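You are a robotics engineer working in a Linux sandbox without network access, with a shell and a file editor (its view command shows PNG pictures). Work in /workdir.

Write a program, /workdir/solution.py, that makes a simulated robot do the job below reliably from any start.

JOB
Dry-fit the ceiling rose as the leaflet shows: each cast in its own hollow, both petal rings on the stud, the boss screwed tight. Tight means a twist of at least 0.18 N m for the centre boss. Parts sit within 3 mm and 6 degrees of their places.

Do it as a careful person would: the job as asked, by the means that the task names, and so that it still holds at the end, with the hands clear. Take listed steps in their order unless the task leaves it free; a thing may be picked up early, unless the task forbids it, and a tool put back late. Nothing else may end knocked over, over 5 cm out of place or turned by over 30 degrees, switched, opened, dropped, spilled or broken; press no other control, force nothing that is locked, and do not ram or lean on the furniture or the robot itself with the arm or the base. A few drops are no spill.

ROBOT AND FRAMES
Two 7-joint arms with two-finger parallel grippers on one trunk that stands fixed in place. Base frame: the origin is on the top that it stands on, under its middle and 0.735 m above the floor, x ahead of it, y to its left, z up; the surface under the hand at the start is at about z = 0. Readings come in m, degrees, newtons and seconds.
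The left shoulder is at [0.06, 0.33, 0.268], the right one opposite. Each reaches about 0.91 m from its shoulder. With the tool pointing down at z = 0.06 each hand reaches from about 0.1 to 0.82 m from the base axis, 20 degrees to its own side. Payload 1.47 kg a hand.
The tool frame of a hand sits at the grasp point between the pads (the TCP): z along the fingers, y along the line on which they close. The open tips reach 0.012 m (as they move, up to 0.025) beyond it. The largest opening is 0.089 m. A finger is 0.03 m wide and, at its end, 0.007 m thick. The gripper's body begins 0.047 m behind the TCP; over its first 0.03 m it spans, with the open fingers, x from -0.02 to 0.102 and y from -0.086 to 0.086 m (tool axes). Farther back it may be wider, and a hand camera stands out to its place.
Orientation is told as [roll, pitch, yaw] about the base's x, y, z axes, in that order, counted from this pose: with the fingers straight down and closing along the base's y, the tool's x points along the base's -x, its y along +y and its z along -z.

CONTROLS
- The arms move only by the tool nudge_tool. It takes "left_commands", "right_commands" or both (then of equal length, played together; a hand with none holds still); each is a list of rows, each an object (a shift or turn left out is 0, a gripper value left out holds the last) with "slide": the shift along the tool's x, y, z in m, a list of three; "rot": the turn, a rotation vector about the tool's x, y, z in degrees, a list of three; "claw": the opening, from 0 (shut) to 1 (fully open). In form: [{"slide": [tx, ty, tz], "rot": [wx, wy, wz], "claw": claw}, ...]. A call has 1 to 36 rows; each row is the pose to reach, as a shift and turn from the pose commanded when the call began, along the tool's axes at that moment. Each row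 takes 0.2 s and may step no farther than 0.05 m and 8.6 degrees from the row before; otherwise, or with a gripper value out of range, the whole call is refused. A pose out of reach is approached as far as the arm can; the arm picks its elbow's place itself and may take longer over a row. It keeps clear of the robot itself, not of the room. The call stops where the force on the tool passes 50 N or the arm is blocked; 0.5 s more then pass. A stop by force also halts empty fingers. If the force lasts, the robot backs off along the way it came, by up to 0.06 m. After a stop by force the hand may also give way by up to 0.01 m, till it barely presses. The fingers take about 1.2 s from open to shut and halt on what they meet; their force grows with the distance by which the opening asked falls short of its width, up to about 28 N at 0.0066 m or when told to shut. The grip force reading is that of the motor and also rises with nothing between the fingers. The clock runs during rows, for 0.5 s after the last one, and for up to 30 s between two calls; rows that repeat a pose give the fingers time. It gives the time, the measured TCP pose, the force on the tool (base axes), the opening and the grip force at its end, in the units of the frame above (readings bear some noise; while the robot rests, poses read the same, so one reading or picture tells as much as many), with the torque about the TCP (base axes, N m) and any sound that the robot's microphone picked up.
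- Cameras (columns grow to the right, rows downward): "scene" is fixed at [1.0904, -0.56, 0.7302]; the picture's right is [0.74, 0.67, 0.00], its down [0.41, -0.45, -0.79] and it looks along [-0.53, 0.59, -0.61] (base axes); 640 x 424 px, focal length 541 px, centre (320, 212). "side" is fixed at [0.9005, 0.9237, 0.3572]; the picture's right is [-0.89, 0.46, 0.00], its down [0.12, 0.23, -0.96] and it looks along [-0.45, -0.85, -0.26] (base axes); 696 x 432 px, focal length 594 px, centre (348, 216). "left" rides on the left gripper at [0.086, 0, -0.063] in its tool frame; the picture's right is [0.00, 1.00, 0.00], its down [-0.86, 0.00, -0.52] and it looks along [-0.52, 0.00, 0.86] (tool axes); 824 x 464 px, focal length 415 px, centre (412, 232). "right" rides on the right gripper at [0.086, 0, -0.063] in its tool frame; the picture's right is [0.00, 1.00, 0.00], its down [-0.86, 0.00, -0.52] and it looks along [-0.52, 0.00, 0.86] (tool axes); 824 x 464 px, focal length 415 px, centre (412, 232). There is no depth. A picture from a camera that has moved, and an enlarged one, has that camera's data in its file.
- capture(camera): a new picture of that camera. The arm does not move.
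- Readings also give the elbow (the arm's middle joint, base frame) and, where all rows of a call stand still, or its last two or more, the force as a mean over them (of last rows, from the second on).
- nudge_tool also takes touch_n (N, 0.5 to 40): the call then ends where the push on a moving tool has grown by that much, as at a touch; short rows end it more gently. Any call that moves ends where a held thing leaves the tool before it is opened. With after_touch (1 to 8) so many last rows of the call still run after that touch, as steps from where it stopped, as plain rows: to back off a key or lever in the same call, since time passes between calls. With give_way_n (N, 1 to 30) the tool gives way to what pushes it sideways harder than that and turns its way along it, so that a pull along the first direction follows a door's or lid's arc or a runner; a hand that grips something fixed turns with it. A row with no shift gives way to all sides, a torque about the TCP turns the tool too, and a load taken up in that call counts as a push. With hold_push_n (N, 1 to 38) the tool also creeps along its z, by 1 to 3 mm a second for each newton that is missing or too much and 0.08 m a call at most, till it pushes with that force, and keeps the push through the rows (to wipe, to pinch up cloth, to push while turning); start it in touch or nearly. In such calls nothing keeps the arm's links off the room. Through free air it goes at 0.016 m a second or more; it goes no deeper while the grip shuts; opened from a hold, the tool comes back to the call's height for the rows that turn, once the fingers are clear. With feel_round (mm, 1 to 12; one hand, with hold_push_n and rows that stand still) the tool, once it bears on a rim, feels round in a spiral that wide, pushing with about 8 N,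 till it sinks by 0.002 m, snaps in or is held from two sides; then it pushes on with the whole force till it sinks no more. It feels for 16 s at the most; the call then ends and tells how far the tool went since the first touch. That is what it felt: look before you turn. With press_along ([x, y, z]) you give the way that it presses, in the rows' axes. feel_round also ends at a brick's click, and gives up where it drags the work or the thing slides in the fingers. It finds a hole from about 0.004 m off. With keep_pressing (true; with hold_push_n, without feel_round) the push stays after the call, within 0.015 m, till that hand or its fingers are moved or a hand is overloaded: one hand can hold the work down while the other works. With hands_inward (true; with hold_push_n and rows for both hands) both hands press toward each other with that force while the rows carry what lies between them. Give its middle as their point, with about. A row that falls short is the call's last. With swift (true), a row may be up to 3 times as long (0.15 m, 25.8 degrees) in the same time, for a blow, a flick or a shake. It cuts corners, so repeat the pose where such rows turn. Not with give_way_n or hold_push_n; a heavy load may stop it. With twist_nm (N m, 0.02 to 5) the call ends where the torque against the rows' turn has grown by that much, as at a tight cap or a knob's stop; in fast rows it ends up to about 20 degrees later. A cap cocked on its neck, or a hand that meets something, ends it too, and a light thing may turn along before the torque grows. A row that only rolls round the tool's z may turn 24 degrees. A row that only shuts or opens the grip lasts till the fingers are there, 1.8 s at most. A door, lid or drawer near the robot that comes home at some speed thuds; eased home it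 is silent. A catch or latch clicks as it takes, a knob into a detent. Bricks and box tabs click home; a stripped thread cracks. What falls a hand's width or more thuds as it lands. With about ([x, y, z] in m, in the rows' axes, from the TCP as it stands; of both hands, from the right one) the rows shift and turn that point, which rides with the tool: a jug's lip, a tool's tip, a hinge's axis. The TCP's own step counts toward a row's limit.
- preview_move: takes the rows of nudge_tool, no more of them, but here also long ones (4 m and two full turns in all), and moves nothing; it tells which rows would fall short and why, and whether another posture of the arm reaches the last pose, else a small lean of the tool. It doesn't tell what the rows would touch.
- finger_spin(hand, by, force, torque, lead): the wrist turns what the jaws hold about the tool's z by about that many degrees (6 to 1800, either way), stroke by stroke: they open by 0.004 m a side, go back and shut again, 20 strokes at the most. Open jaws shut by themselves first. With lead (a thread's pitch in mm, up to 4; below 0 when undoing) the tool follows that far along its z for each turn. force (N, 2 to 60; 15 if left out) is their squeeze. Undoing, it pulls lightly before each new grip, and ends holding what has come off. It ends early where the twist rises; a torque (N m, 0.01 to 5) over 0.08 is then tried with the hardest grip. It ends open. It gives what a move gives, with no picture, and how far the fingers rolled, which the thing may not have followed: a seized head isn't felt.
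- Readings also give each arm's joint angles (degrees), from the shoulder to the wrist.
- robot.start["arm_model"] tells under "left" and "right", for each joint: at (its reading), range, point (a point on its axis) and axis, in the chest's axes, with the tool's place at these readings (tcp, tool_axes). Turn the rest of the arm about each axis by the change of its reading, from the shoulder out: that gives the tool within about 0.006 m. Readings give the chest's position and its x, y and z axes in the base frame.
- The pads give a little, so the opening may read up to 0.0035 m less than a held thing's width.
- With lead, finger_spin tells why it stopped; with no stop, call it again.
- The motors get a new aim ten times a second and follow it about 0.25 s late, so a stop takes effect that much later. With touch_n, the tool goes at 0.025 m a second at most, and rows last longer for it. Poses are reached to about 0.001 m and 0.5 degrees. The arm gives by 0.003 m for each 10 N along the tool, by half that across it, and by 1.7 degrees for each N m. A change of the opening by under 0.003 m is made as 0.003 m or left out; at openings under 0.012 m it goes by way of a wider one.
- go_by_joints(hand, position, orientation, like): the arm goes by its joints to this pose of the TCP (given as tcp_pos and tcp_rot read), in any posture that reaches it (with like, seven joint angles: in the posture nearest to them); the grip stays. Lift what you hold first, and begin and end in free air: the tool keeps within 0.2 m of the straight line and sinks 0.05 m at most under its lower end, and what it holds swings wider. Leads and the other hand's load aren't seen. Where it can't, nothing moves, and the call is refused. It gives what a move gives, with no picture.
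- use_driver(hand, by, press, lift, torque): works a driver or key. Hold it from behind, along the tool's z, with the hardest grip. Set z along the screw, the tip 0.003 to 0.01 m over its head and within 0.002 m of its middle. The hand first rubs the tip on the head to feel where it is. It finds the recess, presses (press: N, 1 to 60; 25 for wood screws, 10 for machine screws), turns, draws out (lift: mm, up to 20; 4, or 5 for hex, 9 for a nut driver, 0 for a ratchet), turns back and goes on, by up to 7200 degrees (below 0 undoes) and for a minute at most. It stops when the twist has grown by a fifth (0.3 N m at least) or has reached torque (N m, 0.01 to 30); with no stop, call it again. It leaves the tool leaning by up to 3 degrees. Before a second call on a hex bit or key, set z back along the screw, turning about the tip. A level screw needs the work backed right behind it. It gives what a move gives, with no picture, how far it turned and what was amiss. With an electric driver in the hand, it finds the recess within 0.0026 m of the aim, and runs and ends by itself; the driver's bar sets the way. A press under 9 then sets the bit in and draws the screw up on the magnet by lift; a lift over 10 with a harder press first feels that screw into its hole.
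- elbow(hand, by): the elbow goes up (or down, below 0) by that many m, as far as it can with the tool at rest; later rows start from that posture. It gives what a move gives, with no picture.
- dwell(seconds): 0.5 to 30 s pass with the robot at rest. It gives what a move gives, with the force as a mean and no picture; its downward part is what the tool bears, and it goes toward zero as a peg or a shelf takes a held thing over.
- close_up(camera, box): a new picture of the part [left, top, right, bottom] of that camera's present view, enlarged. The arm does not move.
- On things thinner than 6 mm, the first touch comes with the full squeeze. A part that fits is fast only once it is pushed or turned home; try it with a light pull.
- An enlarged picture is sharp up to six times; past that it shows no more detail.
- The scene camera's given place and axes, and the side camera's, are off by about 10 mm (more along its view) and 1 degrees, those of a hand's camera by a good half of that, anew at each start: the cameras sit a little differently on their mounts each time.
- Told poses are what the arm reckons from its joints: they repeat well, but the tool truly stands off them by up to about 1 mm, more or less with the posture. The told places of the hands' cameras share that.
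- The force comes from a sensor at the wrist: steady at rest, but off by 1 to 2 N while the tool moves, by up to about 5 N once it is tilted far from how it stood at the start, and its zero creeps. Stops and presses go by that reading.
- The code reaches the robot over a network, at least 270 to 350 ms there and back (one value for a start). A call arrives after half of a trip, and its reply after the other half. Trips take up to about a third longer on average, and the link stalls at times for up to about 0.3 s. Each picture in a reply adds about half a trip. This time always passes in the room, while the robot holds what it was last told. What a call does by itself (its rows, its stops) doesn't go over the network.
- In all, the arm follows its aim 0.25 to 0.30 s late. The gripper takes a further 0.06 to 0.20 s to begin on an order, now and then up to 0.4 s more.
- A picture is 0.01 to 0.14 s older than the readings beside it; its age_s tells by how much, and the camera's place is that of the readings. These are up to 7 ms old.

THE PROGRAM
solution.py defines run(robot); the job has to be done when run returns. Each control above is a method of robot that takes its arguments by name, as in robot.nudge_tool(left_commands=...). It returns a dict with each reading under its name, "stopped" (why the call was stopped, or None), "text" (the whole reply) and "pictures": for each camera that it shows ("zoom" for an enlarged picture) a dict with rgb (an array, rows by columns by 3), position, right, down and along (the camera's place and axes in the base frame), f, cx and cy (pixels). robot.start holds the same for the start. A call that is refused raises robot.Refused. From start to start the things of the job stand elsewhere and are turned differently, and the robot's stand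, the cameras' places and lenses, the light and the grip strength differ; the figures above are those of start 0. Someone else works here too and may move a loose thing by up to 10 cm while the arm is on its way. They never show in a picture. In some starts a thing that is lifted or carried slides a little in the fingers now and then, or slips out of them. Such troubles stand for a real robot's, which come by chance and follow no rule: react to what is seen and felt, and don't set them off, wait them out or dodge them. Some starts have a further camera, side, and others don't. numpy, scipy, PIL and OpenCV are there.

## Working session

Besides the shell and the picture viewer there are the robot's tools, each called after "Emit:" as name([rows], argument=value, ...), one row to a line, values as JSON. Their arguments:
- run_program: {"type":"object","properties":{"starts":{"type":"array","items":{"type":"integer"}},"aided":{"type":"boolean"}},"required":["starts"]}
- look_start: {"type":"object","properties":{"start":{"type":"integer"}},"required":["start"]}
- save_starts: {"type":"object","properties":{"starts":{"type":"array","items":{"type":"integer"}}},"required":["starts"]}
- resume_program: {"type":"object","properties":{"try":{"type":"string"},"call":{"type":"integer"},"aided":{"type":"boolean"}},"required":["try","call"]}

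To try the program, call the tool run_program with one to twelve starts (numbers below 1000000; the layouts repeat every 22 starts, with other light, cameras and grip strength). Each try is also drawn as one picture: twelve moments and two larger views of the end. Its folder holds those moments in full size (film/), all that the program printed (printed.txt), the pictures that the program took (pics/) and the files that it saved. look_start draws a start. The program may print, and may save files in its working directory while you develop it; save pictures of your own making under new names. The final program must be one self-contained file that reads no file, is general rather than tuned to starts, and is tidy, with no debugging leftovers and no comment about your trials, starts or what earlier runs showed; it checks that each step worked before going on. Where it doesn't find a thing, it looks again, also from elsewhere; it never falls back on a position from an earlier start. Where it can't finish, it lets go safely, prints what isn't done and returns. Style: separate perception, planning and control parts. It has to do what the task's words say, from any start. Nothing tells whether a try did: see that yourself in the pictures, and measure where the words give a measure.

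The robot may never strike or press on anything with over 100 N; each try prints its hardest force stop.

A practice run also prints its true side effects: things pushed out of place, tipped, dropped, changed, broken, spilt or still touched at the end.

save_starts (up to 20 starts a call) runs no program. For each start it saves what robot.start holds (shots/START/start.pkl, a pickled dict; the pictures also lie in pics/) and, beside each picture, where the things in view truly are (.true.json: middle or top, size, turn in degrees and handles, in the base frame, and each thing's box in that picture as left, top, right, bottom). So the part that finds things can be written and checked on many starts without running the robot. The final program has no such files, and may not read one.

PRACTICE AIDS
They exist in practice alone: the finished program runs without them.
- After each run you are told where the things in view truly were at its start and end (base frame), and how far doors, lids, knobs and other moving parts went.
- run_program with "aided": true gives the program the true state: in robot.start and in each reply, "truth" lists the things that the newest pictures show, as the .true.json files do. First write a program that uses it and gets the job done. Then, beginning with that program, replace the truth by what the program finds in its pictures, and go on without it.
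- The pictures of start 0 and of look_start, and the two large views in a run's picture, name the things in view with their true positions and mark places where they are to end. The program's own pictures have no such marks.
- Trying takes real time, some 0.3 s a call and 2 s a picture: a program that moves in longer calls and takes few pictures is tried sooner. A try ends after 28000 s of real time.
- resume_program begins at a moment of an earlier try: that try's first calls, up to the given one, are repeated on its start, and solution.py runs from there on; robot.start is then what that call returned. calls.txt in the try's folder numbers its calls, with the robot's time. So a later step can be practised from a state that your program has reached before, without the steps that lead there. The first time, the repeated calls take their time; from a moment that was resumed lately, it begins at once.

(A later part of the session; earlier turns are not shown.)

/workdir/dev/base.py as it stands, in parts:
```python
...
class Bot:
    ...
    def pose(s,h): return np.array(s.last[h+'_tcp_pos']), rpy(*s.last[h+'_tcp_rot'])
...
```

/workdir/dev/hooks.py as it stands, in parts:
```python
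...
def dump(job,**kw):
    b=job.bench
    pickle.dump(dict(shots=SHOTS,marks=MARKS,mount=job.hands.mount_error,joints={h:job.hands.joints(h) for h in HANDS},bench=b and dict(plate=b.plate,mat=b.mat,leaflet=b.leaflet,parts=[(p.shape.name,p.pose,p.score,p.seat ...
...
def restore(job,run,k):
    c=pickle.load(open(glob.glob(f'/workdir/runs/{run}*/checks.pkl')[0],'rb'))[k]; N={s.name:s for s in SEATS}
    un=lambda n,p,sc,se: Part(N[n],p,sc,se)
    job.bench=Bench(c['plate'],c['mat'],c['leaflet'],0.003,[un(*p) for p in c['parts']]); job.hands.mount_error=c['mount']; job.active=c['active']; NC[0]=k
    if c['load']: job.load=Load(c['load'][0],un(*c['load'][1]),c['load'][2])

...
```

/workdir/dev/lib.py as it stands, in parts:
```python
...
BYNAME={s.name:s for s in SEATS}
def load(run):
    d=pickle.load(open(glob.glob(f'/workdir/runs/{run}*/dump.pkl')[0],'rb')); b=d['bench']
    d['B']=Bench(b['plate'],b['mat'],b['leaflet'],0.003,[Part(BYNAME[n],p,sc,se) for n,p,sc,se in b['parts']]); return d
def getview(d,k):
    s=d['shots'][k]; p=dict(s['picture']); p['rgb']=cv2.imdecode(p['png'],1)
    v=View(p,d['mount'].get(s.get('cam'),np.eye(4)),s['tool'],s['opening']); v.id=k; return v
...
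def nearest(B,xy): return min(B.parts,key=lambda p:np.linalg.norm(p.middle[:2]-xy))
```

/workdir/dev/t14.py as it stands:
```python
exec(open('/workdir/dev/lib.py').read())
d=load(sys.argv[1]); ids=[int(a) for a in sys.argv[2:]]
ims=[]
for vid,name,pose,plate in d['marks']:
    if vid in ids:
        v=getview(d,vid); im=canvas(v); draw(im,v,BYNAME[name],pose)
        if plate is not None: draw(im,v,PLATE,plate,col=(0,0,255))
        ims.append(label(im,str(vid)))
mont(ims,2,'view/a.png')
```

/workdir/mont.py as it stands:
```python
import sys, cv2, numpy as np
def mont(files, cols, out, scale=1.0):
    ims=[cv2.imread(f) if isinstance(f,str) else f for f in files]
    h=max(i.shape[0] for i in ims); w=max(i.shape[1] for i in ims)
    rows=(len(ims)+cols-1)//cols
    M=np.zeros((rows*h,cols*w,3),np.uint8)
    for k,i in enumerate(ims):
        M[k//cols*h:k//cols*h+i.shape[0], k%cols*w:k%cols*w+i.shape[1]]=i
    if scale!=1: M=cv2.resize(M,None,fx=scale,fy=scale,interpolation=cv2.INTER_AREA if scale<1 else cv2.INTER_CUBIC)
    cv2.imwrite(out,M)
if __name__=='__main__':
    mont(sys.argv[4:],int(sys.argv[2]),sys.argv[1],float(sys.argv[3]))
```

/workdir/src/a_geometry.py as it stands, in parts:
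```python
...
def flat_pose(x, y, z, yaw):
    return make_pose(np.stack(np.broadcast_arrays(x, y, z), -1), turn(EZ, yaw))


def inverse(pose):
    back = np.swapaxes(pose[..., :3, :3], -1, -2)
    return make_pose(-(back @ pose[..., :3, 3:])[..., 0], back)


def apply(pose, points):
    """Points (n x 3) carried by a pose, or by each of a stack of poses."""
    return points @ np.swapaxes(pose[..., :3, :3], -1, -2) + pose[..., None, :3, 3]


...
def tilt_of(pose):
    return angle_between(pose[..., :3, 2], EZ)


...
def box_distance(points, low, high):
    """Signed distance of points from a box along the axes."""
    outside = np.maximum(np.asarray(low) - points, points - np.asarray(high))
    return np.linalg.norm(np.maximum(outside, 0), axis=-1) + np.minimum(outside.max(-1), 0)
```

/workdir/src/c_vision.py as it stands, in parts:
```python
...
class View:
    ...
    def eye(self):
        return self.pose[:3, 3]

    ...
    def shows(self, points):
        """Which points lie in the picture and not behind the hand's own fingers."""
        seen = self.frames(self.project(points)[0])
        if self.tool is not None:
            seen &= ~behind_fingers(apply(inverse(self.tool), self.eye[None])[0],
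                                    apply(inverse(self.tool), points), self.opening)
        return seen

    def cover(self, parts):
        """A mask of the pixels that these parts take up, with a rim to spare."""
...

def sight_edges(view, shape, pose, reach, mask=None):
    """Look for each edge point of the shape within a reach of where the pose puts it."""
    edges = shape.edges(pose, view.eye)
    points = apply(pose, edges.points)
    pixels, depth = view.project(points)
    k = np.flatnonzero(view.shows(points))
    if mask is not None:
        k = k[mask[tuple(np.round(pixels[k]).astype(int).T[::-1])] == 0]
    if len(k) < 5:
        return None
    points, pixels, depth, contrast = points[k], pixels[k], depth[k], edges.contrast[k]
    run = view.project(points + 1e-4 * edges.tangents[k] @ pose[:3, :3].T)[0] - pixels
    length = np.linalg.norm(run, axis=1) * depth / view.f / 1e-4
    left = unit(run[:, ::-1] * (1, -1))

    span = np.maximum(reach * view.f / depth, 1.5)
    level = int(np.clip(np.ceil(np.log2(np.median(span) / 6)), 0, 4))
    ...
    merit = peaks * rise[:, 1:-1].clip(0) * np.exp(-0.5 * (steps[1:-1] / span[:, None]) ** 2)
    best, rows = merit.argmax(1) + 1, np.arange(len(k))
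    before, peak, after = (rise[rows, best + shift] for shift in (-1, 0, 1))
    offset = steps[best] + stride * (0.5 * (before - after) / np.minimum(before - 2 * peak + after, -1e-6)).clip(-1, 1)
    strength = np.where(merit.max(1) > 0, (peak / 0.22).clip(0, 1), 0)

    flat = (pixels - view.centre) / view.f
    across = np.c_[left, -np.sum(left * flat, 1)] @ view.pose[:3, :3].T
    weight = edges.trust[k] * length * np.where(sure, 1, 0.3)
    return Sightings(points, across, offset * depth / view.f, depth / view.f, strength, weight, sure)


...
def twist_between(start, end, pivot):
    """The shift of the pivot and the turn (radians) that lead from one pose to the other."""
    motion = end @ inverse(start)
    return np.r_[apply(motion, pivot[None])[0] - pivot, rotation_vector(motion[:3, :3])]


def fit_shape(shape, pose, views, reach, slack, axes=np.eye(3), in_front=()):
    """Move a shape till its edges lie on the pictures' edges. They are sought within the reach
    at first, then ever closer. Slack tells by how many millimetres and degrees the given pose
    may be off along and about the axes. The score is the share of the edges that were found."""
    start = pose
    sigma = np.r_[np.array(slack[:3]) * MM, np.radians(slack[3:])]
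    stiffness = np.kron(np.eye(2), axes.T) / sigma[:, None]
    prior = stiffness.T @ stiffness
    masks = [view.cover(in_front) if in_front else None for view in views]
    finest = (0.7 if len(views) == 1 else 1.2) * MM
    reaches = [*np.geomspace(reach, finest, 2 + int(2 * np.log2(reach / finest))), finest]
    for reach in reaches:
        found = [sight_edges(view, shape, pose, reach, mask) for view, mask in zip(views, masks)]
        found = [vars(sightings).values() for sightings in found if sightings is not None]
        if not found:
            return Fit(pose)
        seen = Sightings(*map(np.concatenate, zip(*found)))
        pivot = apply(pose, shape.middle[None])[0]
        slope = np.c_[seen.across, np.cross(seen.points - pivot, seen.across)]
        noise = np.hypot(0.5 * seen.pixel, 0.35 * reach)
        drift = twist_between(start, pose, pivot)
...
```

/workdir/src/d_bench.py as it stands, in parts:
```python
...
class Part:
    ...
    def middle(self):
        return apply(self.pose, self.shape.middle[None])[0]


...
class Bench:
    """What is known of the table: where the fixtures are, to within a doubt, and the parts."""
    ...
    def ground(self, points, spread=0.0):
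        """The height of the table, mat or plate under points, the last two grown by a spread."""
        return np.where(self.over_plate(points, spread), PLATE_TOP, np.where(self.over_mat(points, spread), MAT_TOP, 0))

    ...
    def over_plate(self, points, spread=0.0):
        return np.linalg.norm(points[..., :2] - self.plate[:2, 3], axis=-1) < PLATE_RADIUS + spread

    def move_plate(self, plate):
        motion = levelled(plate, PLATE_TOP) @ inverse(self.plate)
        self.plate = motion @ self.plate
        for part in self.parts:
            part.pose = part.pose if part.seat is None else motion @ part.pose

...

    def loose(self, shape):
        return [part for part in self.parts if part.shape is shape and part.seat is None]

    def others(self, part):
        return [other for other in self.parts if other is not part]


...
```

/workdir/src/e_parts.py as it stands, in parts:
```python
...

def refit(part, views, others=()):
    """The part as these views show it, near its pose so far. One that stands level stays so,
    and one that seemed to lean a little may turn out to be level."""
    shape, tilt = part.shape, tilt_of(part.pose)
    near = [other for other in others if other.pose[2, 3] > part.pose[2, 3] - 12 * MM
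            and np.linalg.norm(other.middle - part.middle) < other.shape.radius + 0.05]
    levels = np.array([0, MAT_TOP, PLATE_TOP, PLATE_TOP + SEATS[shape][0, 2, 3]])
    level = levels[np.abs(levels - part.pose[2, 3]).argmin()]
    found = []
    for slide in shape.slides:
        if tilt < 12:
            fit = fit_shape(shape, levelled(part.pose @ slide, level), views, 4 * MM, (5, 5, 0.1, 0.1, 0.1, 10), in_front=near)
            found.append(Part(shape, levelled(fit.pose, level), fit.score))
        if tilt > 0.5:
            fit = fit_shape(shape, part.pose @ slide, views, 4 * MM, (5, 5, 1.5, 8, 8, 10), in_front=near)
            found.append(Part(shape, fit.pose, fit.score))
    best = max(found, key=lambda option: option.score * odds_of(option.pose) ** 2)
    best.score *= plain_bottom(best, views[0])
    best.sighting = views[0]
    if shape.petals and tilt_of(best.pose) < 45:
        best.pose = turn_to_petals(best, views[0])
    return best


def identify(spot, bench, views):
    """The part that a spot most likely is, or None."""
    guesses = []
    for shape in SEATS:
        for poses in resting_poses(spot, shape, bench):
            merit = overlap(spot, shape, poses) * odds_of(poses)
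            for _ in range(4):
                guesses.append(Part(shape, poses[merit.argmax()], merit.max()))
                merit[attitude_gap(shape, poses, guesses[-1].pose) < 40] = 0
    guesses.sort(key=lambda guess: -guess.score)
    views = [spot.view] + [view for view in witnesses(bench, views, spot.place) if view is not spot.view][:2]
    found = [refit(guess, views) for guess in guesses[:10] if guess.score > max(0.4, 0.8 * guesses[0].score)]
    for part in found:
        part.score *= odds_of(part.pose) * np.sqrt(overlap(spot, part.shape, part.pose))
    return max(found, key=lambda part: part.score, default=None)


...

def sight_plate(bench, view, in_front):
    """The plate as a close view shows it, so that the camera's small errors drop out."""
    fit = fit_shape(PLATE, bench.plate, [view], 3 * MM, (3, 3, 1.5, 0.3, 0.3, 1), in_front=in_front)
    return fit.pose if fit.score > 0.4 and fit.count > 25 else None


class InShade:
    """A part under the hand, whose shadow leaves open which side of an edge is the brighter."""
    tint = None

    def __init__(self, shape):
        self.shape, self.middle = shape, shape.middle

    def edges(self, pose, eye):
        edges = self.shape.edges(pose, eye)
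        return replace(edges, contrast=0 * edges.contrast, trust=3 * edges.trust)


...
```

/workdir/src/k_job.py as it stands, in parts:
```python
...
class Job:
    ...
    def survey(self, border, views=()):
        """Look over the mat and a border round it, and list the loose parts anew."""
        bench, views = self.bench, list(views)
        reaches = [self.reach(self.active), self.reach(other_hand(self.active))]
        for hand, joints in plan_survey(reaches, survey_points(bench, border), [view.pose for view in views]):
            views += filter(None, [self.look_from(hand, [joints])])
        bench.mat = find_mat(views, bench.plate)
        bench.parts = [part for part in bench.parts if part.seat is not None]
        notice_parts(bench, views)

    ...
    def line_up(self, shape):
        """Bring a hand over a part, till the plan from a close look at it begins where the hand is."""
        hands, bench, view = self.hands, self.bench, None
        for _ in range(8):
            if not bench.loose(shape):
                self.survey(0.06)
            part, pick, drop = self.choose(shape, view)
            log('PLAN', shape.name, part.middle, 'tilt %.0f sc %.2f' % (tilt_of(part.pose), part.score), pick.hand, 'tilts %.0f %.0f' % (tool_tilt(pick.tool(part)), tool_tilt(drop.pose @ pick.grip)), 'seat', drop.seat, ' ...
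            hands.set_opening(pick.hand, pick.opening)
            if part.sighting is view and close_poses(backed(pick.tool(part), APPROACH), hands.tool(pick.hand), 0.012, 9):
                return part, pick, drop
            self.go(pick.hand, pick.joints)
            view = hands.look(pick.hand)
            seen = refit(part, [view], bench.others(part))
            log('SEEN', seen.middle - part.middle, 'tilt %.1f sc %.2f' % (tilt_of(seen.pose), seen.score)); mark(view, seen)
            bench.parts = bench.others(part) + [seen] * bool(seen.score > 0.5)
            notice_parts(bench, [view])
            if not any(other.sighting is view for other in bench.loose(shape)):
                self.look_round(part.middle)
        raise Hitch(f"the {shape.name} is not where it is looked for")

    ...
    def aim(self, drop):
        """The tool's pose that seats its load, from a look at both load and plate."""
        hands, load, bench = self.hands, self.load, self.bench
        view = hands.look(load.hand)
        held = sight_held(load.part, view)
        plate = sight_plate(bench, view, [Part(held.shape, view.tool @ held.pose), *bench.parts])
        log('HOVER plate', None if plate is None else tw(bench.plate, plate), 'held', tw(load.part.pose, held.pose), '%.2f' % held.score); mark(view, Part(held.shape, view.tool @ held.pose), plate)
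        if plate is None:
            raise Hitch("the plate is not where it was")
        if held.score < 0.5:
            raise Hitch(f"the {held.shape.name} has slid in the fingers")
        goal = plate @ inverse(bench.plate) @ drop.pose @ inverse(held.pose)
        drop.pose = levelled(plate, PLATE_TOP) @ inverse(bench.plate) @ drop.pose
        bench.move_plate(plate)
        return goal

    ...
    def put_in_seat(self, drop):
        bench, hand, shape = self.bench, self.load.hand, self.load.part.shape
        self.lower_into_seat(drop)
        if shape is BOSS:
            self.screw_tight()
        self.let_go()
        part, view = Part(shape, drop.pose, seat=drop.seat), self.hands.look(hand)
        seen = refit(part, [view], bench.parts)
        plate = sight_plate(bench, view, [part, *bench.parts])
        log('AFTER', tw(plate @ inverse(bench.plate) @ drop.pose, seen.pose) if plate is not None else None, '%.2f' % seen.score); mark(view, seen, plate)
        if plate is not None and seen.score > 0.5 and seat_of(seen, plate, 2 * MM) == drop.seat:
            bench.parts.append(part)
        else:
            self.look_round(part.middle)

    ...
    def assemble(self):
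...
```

View /workdir/view/a.png

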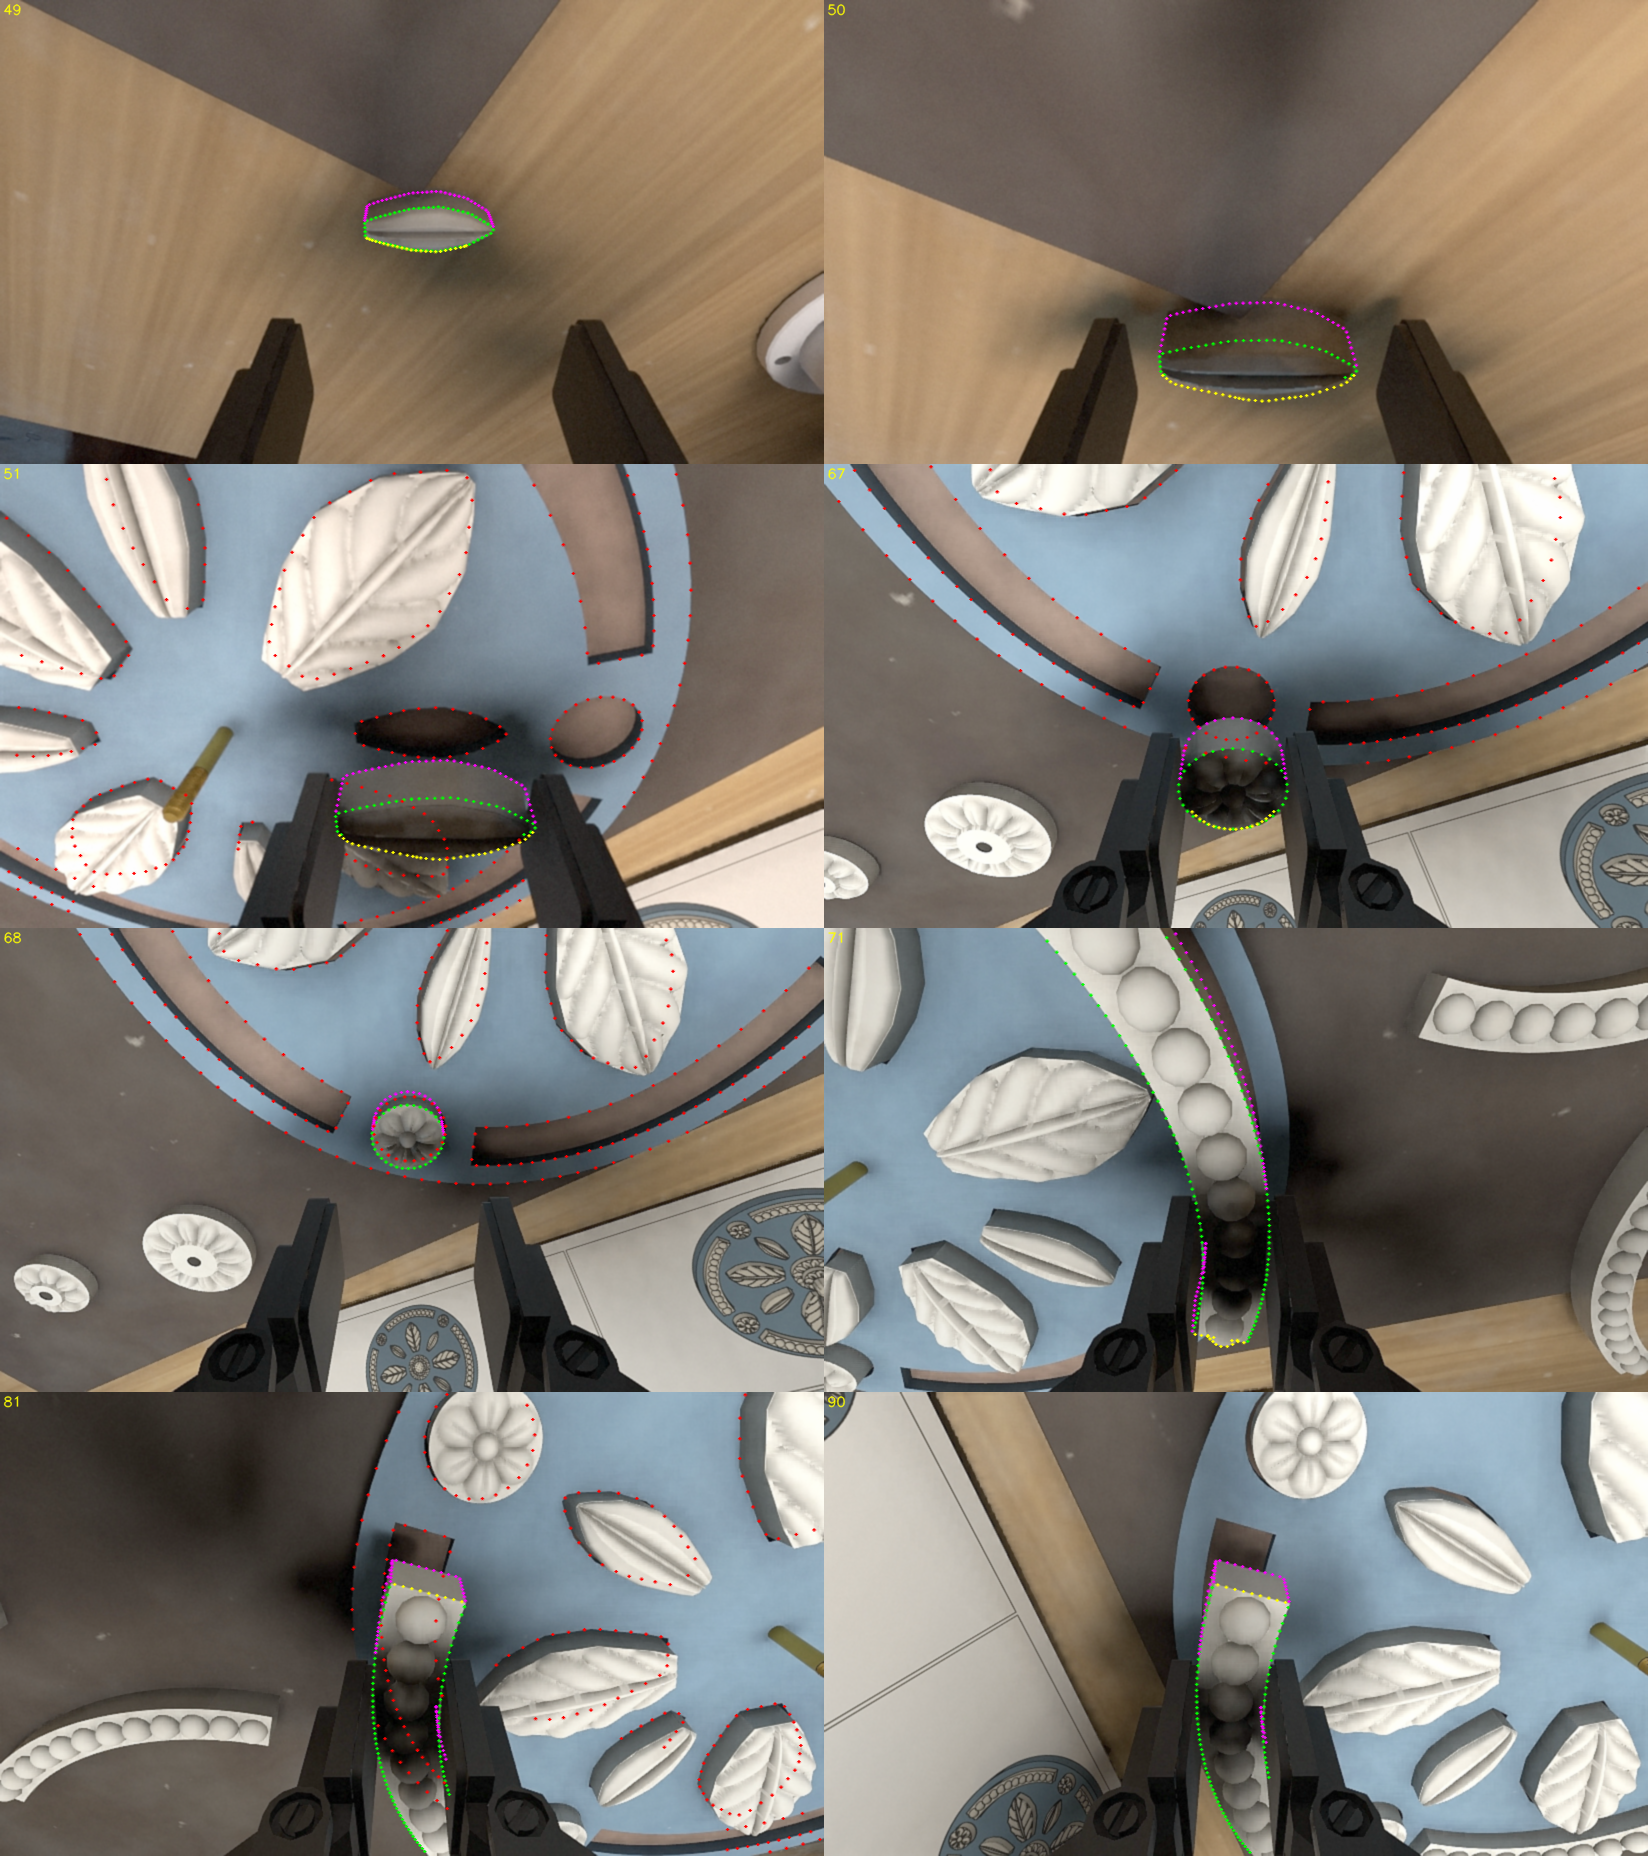

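```bash
cd /workdir; python - <<'EOF'
p='src/c_vision.py'; s=open(p).read()
s=s.replace("def sight_edges(view, shape, pose, reach, mask=None):","def sight_edges(view, shape, pose, reach, mask, trust=1.0):")
s=s.replace("    weight = edges.trust[k] * length","    weight = trust * edges.trust[k] * length")
s=s.replace('''    if mask is not None:
        k = k[mask[tuple(np.round(pixels[k]).astype(int).T[::-1])] == 0]
''','''    k = k[mask[tuple(np.round(pixels[k]).astype(int).T[::-1])] == 0]
''')
s=s.replace("axes=np.eye(3), in_front=()):","axes=np.eye(3), in_front=(), riders=()):")
s=s.replace('''may be off along and about the axes. The score is the share of the edges that were found."""''','''may be off along and about the axes. Riders are parts that sit on the shape with a little play.
    The score is the share of the edges that were found."""''')
s=s.replace('''    masks = [view.cover(in_front) if in_front else None for view in views]
''','''    hidden = [view.cover(in_front) for view in views]
    pieces = [(view, shape, np.eye(4), mask | view.cover(riders), 1) for view, mask in zip(views, hidden)]
    pieces += [(view, rider.shape, inverse(pose) @ rider.pose, mask, 0.12) for view, mask in zip(views, hidden)
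               for rider in riders if view.shows(rider.middle[None])[0]]
''')
s=s.replace('''[sight_edges(view, shape, pose, reach, mask) for view, mask in zip(views, masks)]''','''[sight_edges(view, piece, pose @ place, reach, mask, trust) for view, piece, place, mask, trust in pieces]''')
open(p,'w').write(s)

p='src/d_bench.py'; s=open(p).read()
s=s.replace('''    def loose(self, shape):
        return [part for part in self.parts if part.shape is shape and part.seat is None]
''','''    def loose(self, shape=None):
        return [part for part in self.parts if shape in (None, part.shape) and part.seat is None]

    def seated(self):
        return [part for part in self.parts if part.seat is not None]
''')
open(p,'w').write(s)

p='src/e_parts.py'; s=open(p).read()
i=s.index('def sight_plate'); j=s.index('class InShade')
s=s[:i]+'''def sight_plate(bench, view, in_front=()):
    """The plate as a close view shows it, so that the camera's small errors drop out."""
    fit = fit_shape(PLATE, bench.plate, [view], 3 * MM, (3, 3, 1, 0.2, 0.2, 1),
                    in_front=[*in_front, *bench.loose()], riders=bench.seated())
    log('plate fit %.2f %.0f' % (fit.score, fit.count))
    return fit.pose if fit.score > 0.4 and fit.count > 15 else None


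'''+s[j:]
i=s.index('def refit'); j=s.index('    levels = np.array')
s=s[:i]+'''def propped(bench, part, others):
    """Whether a part that leans has something to lean on."""
    bottom = apply(part.pose, part.shape.points[part.shape.points[:, 2] == 0])
    under = bench.ground(bottom, 2 * MM)
    on_edge = np.any((under > bottom[:, 2].min() + 2 * MM) & (bottom[:, 2] < under + 3 * MM))
    touching = [other for other in others if box_distance(
        apply(inverse(part.pose) @ other.pose, other.shape.shell), part.shape.low, part.shape.high).min() < 2 * MM]
    return tilt_of(part.pose) > 60 or on_edge or touching or bench.over_plate(part.middle)


def refit(bench, part, views):
    """The part as these views show it, near its pose so far. One that stands level stays so,
    and one that seemed to lean a little may turn out to be level."""
    shape, tilt = part.shape, tilt_of(part.pose)
    near = [other for other in bench.others(part) if other.pose[2, 3] > part.pose[2, 3] - 12 * MM
            and 0.01 < np.linalg.norm(other.middle - part.middle) < other.shape.radius + 0.05]
'''+s[j:]
s=s.replace('''            found.append(Part(shape, fit.pose, fit.score))
''','''            found.append(Part(shape, fit.pose, fit.score * (1 if propped(bench, Part(shape, fit.pose), near) else 0.7)))
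''')
s=s.replace("found = [refit(guess, views) for","found = [refit(replace(bench, parts=bench.seated()), guess, views) for")
open(p,'w').write(s)

p='src/k_job.py'; s=open(p).read()
s=s.replace("refit(part, [view], bench.others(part))","refit(bench, part, [view])").replace("refit(part, [view], bench.parts)","refit(bench, part, [view])")
s=s.replace("sight_plate(bench, view, [Part(held.shape, view.tool @ held.pose), *bench.parts])","sight_plate(bench, view, [Part(held.shape, view.tool @ held.pose)])").replace("sight_plate(bench, view, [part, *bench.parts])","sight_plate(bench, view, [part])")
s=s.replace("bench.parts = [part for part in bench.parts if part.seat is not None]","bench.parts = bench.seated()")
open(p,'w').write(s)
EOF
cat >> dev/lib.py <<'EOF'
def log(*a): print('  ',*a)
def tw(a,b): return np.round(twist_between(a,b,a[:3,3])*[1e3,1e3,1e3,57.3,57.3,57.3],1)
def bench_at(run,k):
    C=pickle.load(open(glob.glob(f'/workdir/runs/{run}*/checks.pkl')[0],'rb')); c=C[k]
    return Bench(c['plate'],c['mat'],c['leaflet'],0.003,[Part(BYNAME[n],p,sc,se) for n,p,sc,se in c['parts']])
EOF
cat > dev/t17.py <<'EOF'
exec(open('/workdir/dev/lib.py').read())
d=load('017'); M={m[0]:m for m in d['marks']}
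for ck,vid in [(145,51),(206,67),(222,71),(242,76),(264,81),(279,85),(298,90)]:
    B=bench_at('017',ck); v=getview(d,vid); t=time.time()
    pl=sight_plate(B,v,[Part(BYNAME[M[vid][1]],M[vid][2])]); print(vid,pl is not None and tw(B.plate,pl),'%.2fs'%(time.time()-t))
    for e in ([4,0,0],[0,-5,0],[8,5,1],[0,0,3],[15,0,0]):
        B2=bench_at('017',ck); B2.move_plate(B.plate@flat_pose(e[0]*MM,e[1]*MM,0,e[2])); pl=sight_plate(B2,v,[Part(BYNAME[M[vid][1]],M[vid][2])]); print('      ',e,pl is not None and tw(B.plate,pl))
B=bench_at('017',145); p=nearest(B,(0.31,0.397)); r=refit(B,p,[getview(d,49)]); print(r.middle,tilt_of(r.pose),r.score)
EOF
python dev/t17.py | paste - - | cut -c1-150
```

```text
   plate fit 0.79 115	51 [-0.2  0.1  0.4  0.1 -0.   0.2] 0.07s
   plate fit 0.80 121	       [4, 0, 0] [-0.3  0.1  0.4  0.1 -0.   0.2]
   plate fit 0.79 115	       [0, -5, 0] [-0.2  0.1  0.4  0.1 -0.   0.2]
   plate fit 0.19 30	       [8, 5, 1] False
   plate fit 0.80 118	       [0, 0, 3] [-0.3  0.1  0.5  0.1 -0.1  0.3]
   plate fit 0.15 21	       [15, 0, 0] False
   plate fit 0.91 125	67 [-0.1  0.1  0.1  0.1 -0.  -0. ] 0.04s
   plate fit 0.91 129	       [4, 0, 0] [-0.1  0.1  0.1  0.1 -0.   0. ]
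   plate fit 0.91 138	       [0, -5, 0] [-0.2  0.1  0.1  0.1 -0.  -0. ]
   plate fit 0.86 130	       [8, 5, 1] [-0.   0.2  0.1  0.1  0.   0.1]
   plate fit 0.91 135	       [0, 0, 3] [-0.1  0.2  0.1  0.1 -0.   0. ]
   plate fit 0.18 25	       [15, 0, 0] False
   plate fit 0.72 30	71 [-0.3 -0.3  0.1  0.1  0.1  0. ] 0.06s
   plate fit 0.74 34	       [4, 0, 0] [-0.3 -0.3  0.2  0.1  0.1  0. ]
   plate fit 0.72 30	       [0, -5, 0] [-0.3 -0.3  0.1  0.1  0.1  0. ]
   plate fit 0.09 4	       [8, 5, 1] False
   plate fit 0.68 28	       [0, 0, 3] [-0.8 -0.3  0.4 -0.   0.   0.8]
   plate fit 0.09 5	       [15, 0, 0] False
   plate fit 0.66 37	76 [-0.1  0.4  0.6  0.  -0.   0.2] 0.07s
   plate fit 0.67 37	       [4, 0, 0] [-0.1  0.4  0.6  0.  -0.   0.2]
   plate fit 0.68 44	       [0, -5, 0] [-0.1  0.4  0.4  0.1 -0.   0.1]
   plate fit 0.39 24	       [8, 5, 1] False
   plate fit 0.60 34	       [0, 0, 3] [-0.1  0.6  0.5  0.  -0.   0.6]
   plate fit 0.16 8	       [15, 0, 0] False
   plate fit 0.81 52	81 [ 0.3 -0.3  0.8 -0.   0.  -0.2] 0.06s
   plate fit 0.81 51	       [4, 0, 0] [ 0.3 -0.4  0.7 -0.   0.  -0.2]
   plate fit 0.77 58	       [0, -5, 0] [ 0.2 -0.3  0.7 -0.  -0.  -0.1]
   plate fit 0.17 10	       [8, 5, 1] False
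   plate fit 0.67 50	       [0, 0, 3] [-0.5  0.2  0.9 -0.  -0.1  0.6]
   plate fit 0.16 9	       [15, 0, 0] False
   plate fit 0.66 33	85 [ 0.4 -0.3  0.2 -0.  -0.  -0.1] 0.07s
   plate fit 0.69 38	       [4, 0, 0] [ 0.4 -0.3  0.2 -0.  -0.  -0.1]
   plate fit 0.70 40	       [0, -5, 0] [ 0.4 -0.3  0.2 -0.1 -0.  -0.1]
   plate fit 0.22 16	       [8, 5, 1] False
   plate fit 0.55 30	       [0, 0, 3] [ 0.8  0.4 -0.7  0.1  0.1  1.1]
   plate fit 0.11 7	       [15, 0, 0] False
   plate fit 0.67 33	90 [ 0.5 -0.4 -0.  -0.  -0.  -0.1] 0.07s
   plate fit 0.69 37	       [4, 0, 0] [ 0.5 -0.3 -0.  -0.  -0.  -0.1]
   plate fit 0.71 42	       [0, -5, 0] [ 0.5 -0.4 -0.1 -0.1 -0.  -0.1]
   plate fit 0.31 23	       [8, 5, 1] False
   plate fit 0.48 27	       [0, 0, 3] [ 1.   0.3 -0.9  0.2  0.1  1.4]
   plate fit 0.11 7	       [15, 0, 0] False
[0.3106 0.3964 0.0119] 7.3684340226571186 0.895260692222886	
```

```bash
cd /workdir; sed -i 's/(bottom\[:, 2\] < under + 3 \* MM))/(np.abs(bottom[:, 2] - under) < 3 * MM))/' src/e_parts.py; python dev/t17.py | tail -1
cat > solution.py <<'EOF'
import glob
for _f in sorted(glob.glob('/workdir/src/[a-z]_*.py')): exec(compile(open(_f).read(),_f,'exec'))
exec(open('/workdir/dev/hooks.py').read())
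def run(robot):
    job=Job(robot)
    try:
        restore(job,'017',222)
        job.assemble()
    finally: dump(job)
EOF
cp solution.py dev/stub_resume.py; sed -n '220,224p' runs/017*/calls.txt; awk '/CHECK 206/,/CHECK 222/' runs/017_start14/log.txt | tail -5 | cut -c1-100
```

```text
[0.3106 0.3964 0.0119] 7.3684340226571186 0.6266824845560202
220 421.3 s nudge_tool
221 423.0 s nudge_tool
222 423.4 s capture
223 425.6 s nudge_tool
224 427.5 s go_by_joints
[ 303]    #220 nudge r 1.7s [46, 20, 1, 122, -1, 37, 77] [0.3988, 0.0328, 0.053] op 0.0388 0.1 F [-0
[ 304]    #221 nudge r 1.7s [46, 12, 1, 120, 0, 47, 77] [0.3985, 0.0321, 0.1217] op 0.0388 0.1 F [0.
[ 305]    #222 view 68 right 
[ 305] AFTER [ 1.   0.3 -0.3 -0.1  0.   0.7] 0.85
[ 305] CHECK 222
```

Emit:
resume_program(try="017_start14", call=222, aided=true)

```text
start 14: the program ran to its end; ended at 739 s after 166 calls; force stops 0; side effects: none; picture: runs/018_start14/film.png
truly, at the start (base frame, m): broad leaf cast middle [0.6, 0.165, 0.019], turned -177.0 degrees; slim leaf cast middle [0.6, 0.302, 0.019], turned 177.0 degrees; flower cast middle [0.642, -0.493, 0.019], turned 105.0 degrees; beaded border cast middle [0.615, -0.334, 0.019], turned -178.0 degrees; broad leaf cast middle [0.6, 0.24, 0.019], turned 176.0 degrees; slim leaf cast middle [0.679, 0.235, 0.019], turned -78.0 degrees; flower cast middle [0.416, -0.457, 0.019], turned 138.0 degrees; beaded border cast middle [0.547, -0.335, 0.019], turned 179.0 degrees; broad leaf cast middle [0.49, 0.165, 0.019], turned 178.0 degrees; slim leaf cast middle [0.5, 0.302, 0.019], turned -176.0 degrees; flower cast middle [0.575, -0.457, 0.019], turned -171.0 degrees; beaded border cast middle [0.479, -0.335, 0.019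], turned -179.0 degrees; broad leaf cast middle [0.49, 0.24, 0.019], turned -175.0 degrees; slim leaf cast middle [0.311, 0.397, 0.011], turned -149.0 degrees; flower cast middle [0.347, -0.485, 0.019], turned 114.0 degrees; beaded border cast middle [0.339, -0.349, 0.019], turned 93.0 degrees
truly, at the end (base frame, m): broad leaf cast middle [0.491, 0.017, 0.031], turned 90.0 degrees; slim leaf cast middle [0.438, -0.009, 0.031], turned 135.0 degrees; flower cast middle [0.583, 0.033, 0.031], turned -135.0 degrees; beaded border cast middle [0.615, -0.061, 0.031], turned -1.0 degrees; broad leaf cast middle [0.491, -0.136, 0.031], turned -90.0 degrees; slim leaf cast middle [0.541, -0.111, 0.031], turned -46.0 degrees; flower cast middle [0.398, 0.033, 0.031], turned -164.0 degrees; beaded border cast middle [0.489, -0.185, 0.031], turned -90.0 degrees; broad leaf cast middle [0.567, -0.06, 0.031], turned 0.0 degrees; slim leaf cast middle [0.543, -0.008, 0.031], turned 45.0 degrees; flower cast middle [0.584, -0.152, 0.031], turned -166.0 degrees; beaded border cast middle [0.491, 0.066, 0.031], turned 90.0 degrees; broad leaf cast middle [0.414, -0.06, 0.031], turned -180.0 degrees; slim leaf cast middle [0.438, -0.111, 0.031], turned -135.0 degrees; flower cast middle [0.397, -0.152, 0.031], turned 44.0 degrees; beaded border cast middle [0.365, -0.06, 0.031], turned 180.0 degrees
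```

```bash
cd /workdir; ./lg 018 'SEEN\|TRUE\|plate fit'; cat runs/018*/printed.txt
```

```text
[ 234] CHECK 222
[ 234] PLAN beaded border [ 0.6145 -0.3347  0.019 ] tilt 0 sc 0.88 right tilts 0 0 seat 3 open 0.035
[ 237] PLAN beaded border [ 0.6147 -0.335   0.019 ] tilt 0 sc 0.94 right tilts 0 0 seat 3 open 0.035
[ 240] BETWEEN [ 0.8 -0.2  0.1  0.1 -0.1 -0.1] sc 0.89 arrival [ 0.0004 -0.0002 -0.0003]
[ 245] HOVER plate [-0.2 -0.5  0.2  0.1  0.1  0. ] held [ 0.8  0.3 -0.1 -0.4 -0.2 -1.9] 0.50
[ 245] HITCH the beaded border has slid in the fingers
[ 260] CHECK 242
[ 261] PLAN beaded border [ 0.5467 -0.3353  0.019 ] tilt 0 sc 0.87 right tilts 0 0 seat 3 open 0.035
[ 264] PLAN beaded border [ 0.5464 -0.3358  0.019 ] tilt 0 sc 0.94 right tilts 0 0 seat 3 open 0.035
[ 266] BETWEEN [ 0.3 -0.1  0.   0.1 -0.1 -0.1] sc 0.91 arrival [-0.0001 -0.0003 -0.0005]
[ 272] HOVER plate [-0.2 -0.3  0.5  0.1  0.1 -0. ] held [ 0.5  1.5  0.1  0.3 -0.2  0.1] 0.82
[ 276] DOWN short -0.0 lateral [ 0.7367 -0.3847]
[ 280] AFTER [-1.1  0.1 -0.6 -0.1 -0.1 -0.4] 0.94
[ 280] CHECK 256
[ 280] PLAN beaded border [ 0.3386 -0.3489  0.019 ] tilt 0 sc 0.85 right tilts 0 0 seat 2 open 0.035
[ 283] PLAN beaded border [ 0.3387 -0.3492  0.019 ] tilt 0 sc 0.95 right tilts 0 0 seat 2 open 0.035
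[ 285] BETWEEN [-0.4  0.2 -0.   0.2 -0.2 -0.1] sc 0.87 arrival [ 0.0007 -0.0001  0.    ]
[ 291] HOVER plate [ 0.4 -0.   0.2 -0.1 -0.   0. ] held [-0.4 -0.1  0.1 -0.4 -0.1 -0.4] 0.87
[ 296] DOWN short 0.2 lateral [0.3987 0.3688]
[ 300] AFTER [-0.1 -0.5 -0.6 -0.   0.  -0.2] 0.95
[ 300] CHECK 270
[ 300] PLAN beaded border [ 0.4786 -0.3347  0.019 ] tilt 0 sc 0.75 right tilts 0 0 seat 1 open 0.035
[ 303] PLAN beaded border [ 0.4788 -0.3352  0.019 ] tilt 0 sc 0.96 right tilts 0 0 seat 1 open 0.035
[ 306] BETWEEN [-0.1  0.4  0.1 -0.  -0.  -0.1] sc 0.90 arrival [-0.0001 -0.0001  0.    ]
[ 313] HOVER plate [ 0.2 -0.2 -0.3  0.1 -0.1  0.1] held [ 0.5  0.9  0.  -0.  -0.2 -0. ] 0.87
[ 317] DOWN short 0.2 lateral [0.9043 0.1591]
[ 320] AFTER [ 0.4  0.6 -0.6 -0.  -0.1 -0.1] 0.94
[ 320] CHECK 285
[ 320] PLAN beaded border [0.5479 0.1448 0.019 ] tilt 0 sc 0.93 right tilts 0 0 seat 0 open 0.035
[ 323] PLAN beaded border [0.5477 0.1446 0.019 ] tilt 0 sc 0.92 right tilts 0 0 seat 0 open 0.035
[ 326] BETWEEN [ 0.8 -0.1  0.1  0.4  0.  -0.1] sc 0.90 arrival [0.0001 0.0003 0.0002]
[ 333] HOVER plate [-0.2 -0.5 -0.1  0.   0.  -0.4] held [-0.2  0.4  0.1  0.3  0.3 -0.1] 0.82
[ 338] DOWN short -0.0 lateral [0.1258 0.4004]
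[ 341] AFTER [ 0.2  0.4  0.4 -0.  -0.1 -0.3] 0.94
[ 341] CHECK 300
[ 342] PLAN large petal ring [0.3852 0.175  0.0155] tilt 0 sc 0.82 right tilts 0 0 seat 0 open 0.074
[ 348] PLAN large petal ring [0.3849 0.1741 0.0155] tilt 0 sc 0.92 right tilts 0 0 seat 0 open 0.074
[ 351] BETWEEN [ 0.2  0.2 -0.1 -0.   0.1 -0.1] sc 0.93 arrival [ 0.0001  0.0005 -0.0001]
[ 357] HOVER plate [0.5 0.5 0.3 0.1 0.1 0.2] held [ 0.3 -0.3  0.  -0.1  0.  -0.3] 0.86
[ 363] DOWN short 0.8 lateral [ 0.4271 -0.067 ]
[ 366] AFTER [ 0.2 -0.4 -0.2 -0.1 -0.   0.4] 0.76
[ 366] CHECK 314
[ 367] PLAN small petal ring [0.408  0.268  0.0155] tilt 0 sc 0.82 left tilts 0 0 seat 0 open 0.056
[ 374] PLAN small petal ring [0.4075 0.2681 0.0155] tilt 0 sc 0.73 left tilts 0 0 seat 0 open 0.056
[ 377] BETWEEN [ 0.5 -0.1 -0.2 -0.1 -0.9 -0.1] sc 0.86 arrival [-0.0001 -0.0001  0.0003]
[ 383] HOVER plate [ 0.2  1.  -0.6 -0.1  0.1  0.1] held [ 0.7 -0.2  0.  -0.   0.1 -0.2] 0.71
[ 390] DOWN short 2.6 lateral [ 0.1102 -0.7325]
[ 401] FELT short 2.6 lateral [ 0.3102 -0.7325]
[ 412] FELT short 2.6 lateral [ 0.2102 -0.5325]
[ 423] FELT short 2.6 lateral [ 0.3102 -0.3325]
[ 428] AFTER [ 0.4  0.9 -0.2 -0.1 -0.1  1.1] 0.49
[ 432] CHECK 336
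[ 465] HITCH no way to take a small petal ring
[ 465] CHECK 362
[ 500] HITCH no way to take a small petal ring
[ 500] CHECK 388
[ 501] HITCH no way to take a small petal ring
[ 501] CHECK 388
[ 501] HITCH no way to take a small petal ring
[ 501] CHECK 388
[ 502] HITCH no way to take a small petal ring
[ 502] CHECK 388
[ 502] HITCH no way to take a small petal ring
[ 502] CHECK 388
[ 503] HITCH no way to take a small petal ring
[ 503] CHECK 388
[ 503] HITCH no way to take a small petal ring
```

```bash
cd /workdir; grep -B4 'HOVER\|AFTER' runs/018_start14/log.txt | grep view | awk '{print $5}' | tr '\n' ' '; grep -A3 'CHECK 222' runs/018*/log.txt | head -1; awk '/CHECK 222/,/HITCH/' runs/018*/log.txt | cut -c1-160; python dev/t14.py 018 1 2 22 23 24 26 27 28
```

```text
2 7 8 11 12 15 16 19 20 23 24 27 28 [ 234] CHECK 222
[ 234] CHECK 222
[ 234] PLAN beaded border [ 0.6145 -0.3347  0.019 ] tilt 0 sc 0.88 right tilts 0 0 seat 3 open 0.035
[ 235]    #223 nudge r 2.2s [46, 12, 1, 120, 0, 47, 77] [0.3984, 0.0321, 0.1216] op 0.0348 0.1 F [0.2, -0.1, -0.2] {'right_commands': (1, 0, np.float64(0.393461
[ 236]    #224 go_by r 1.9s [4, 23, -1, 107, 0, 50, 107] [0.6095, -0.2982, 0.1113] op 0.0348 0.1 F [0.2, -0.9, -0.4] dq [ 1.  0. -1.] err [ 0.2 -0.5 -0.1] 
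[ 237]    #225 view 0 right 
[ 237] SEEN [ 0.0002 -0.0003  0.    ] tilt 0.0 sc 0.94
[ 237] PLAN beaded border [ 0.6147 -0.335   0.019 ] tilt 0 sc 0.94 right tilts 0 0 seat 3 open 0.035
[ 239]    #226 nudge r 4.8s [4, 30, -1, 109, 0, 41, 107] [0.6098, -0.2983, 0.0411] op 0.0348 0.0 F [-0.1, -0.5, 0.0] {'right_commands': (5, [0.0003, -0.0002, 0.
[ 240]    #227 view 1 right 
[ 240]       TRUE in tool beaded border cast [ 33.3 -13.6  22.2] yaw -74.1 tilt 0
[ 240] BETWEEN [ 0.8 -0.2  0.1  0.1 -0.1 -0.1] sc 0.89 arrival [ 0.0004 -0.0002 -0.0003]
[ 241]    #228 nudge r 2.4s [4, 30, -1, 109, 0, 41, 107] [0.6098, -0.2983, 0.0412] op 0.0192 28.3 F [-0.1, -0.4, 0.0] {'right_commands': (2, 0, 0)} 
[ 242]    #229 nudge r 1.3s [4, 26, -1, 108, 0, 46, 107] [0.6091, -0.2984, 0.077] op 0.0192 28.1 F [0.3, -0.7, -0.8] {'right_commands': (2, [0.0, 0.0, -0.035], 
[ 244]    #230 go_by r 2.5s [19, 3, 1, 139, 0, 38, 36] [0.4526, -0.1897, 0.0889] op 0.0192 28.1 F [0.2, -0.1, -0.1] dq [-1. -0.  1.] err [-0.2 -0.2  0.5] 
[ 245]    #231 view 2 right 
[ 245]       TRUE in tool beaded border cast [ 33.9 -13.7  22.9] yaw -74.9 tilt 0
[ 245] plate fit 0.75 35
[ 245] HOVER plate [-0.2 -0.5  0.2  0.1  0.1  0. ] held [ 0.8  0.3 -0.1 -0.4 -0.2 -1.9] 0.50
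[ 245] HITCH the beaded border has slid in the fingers
```

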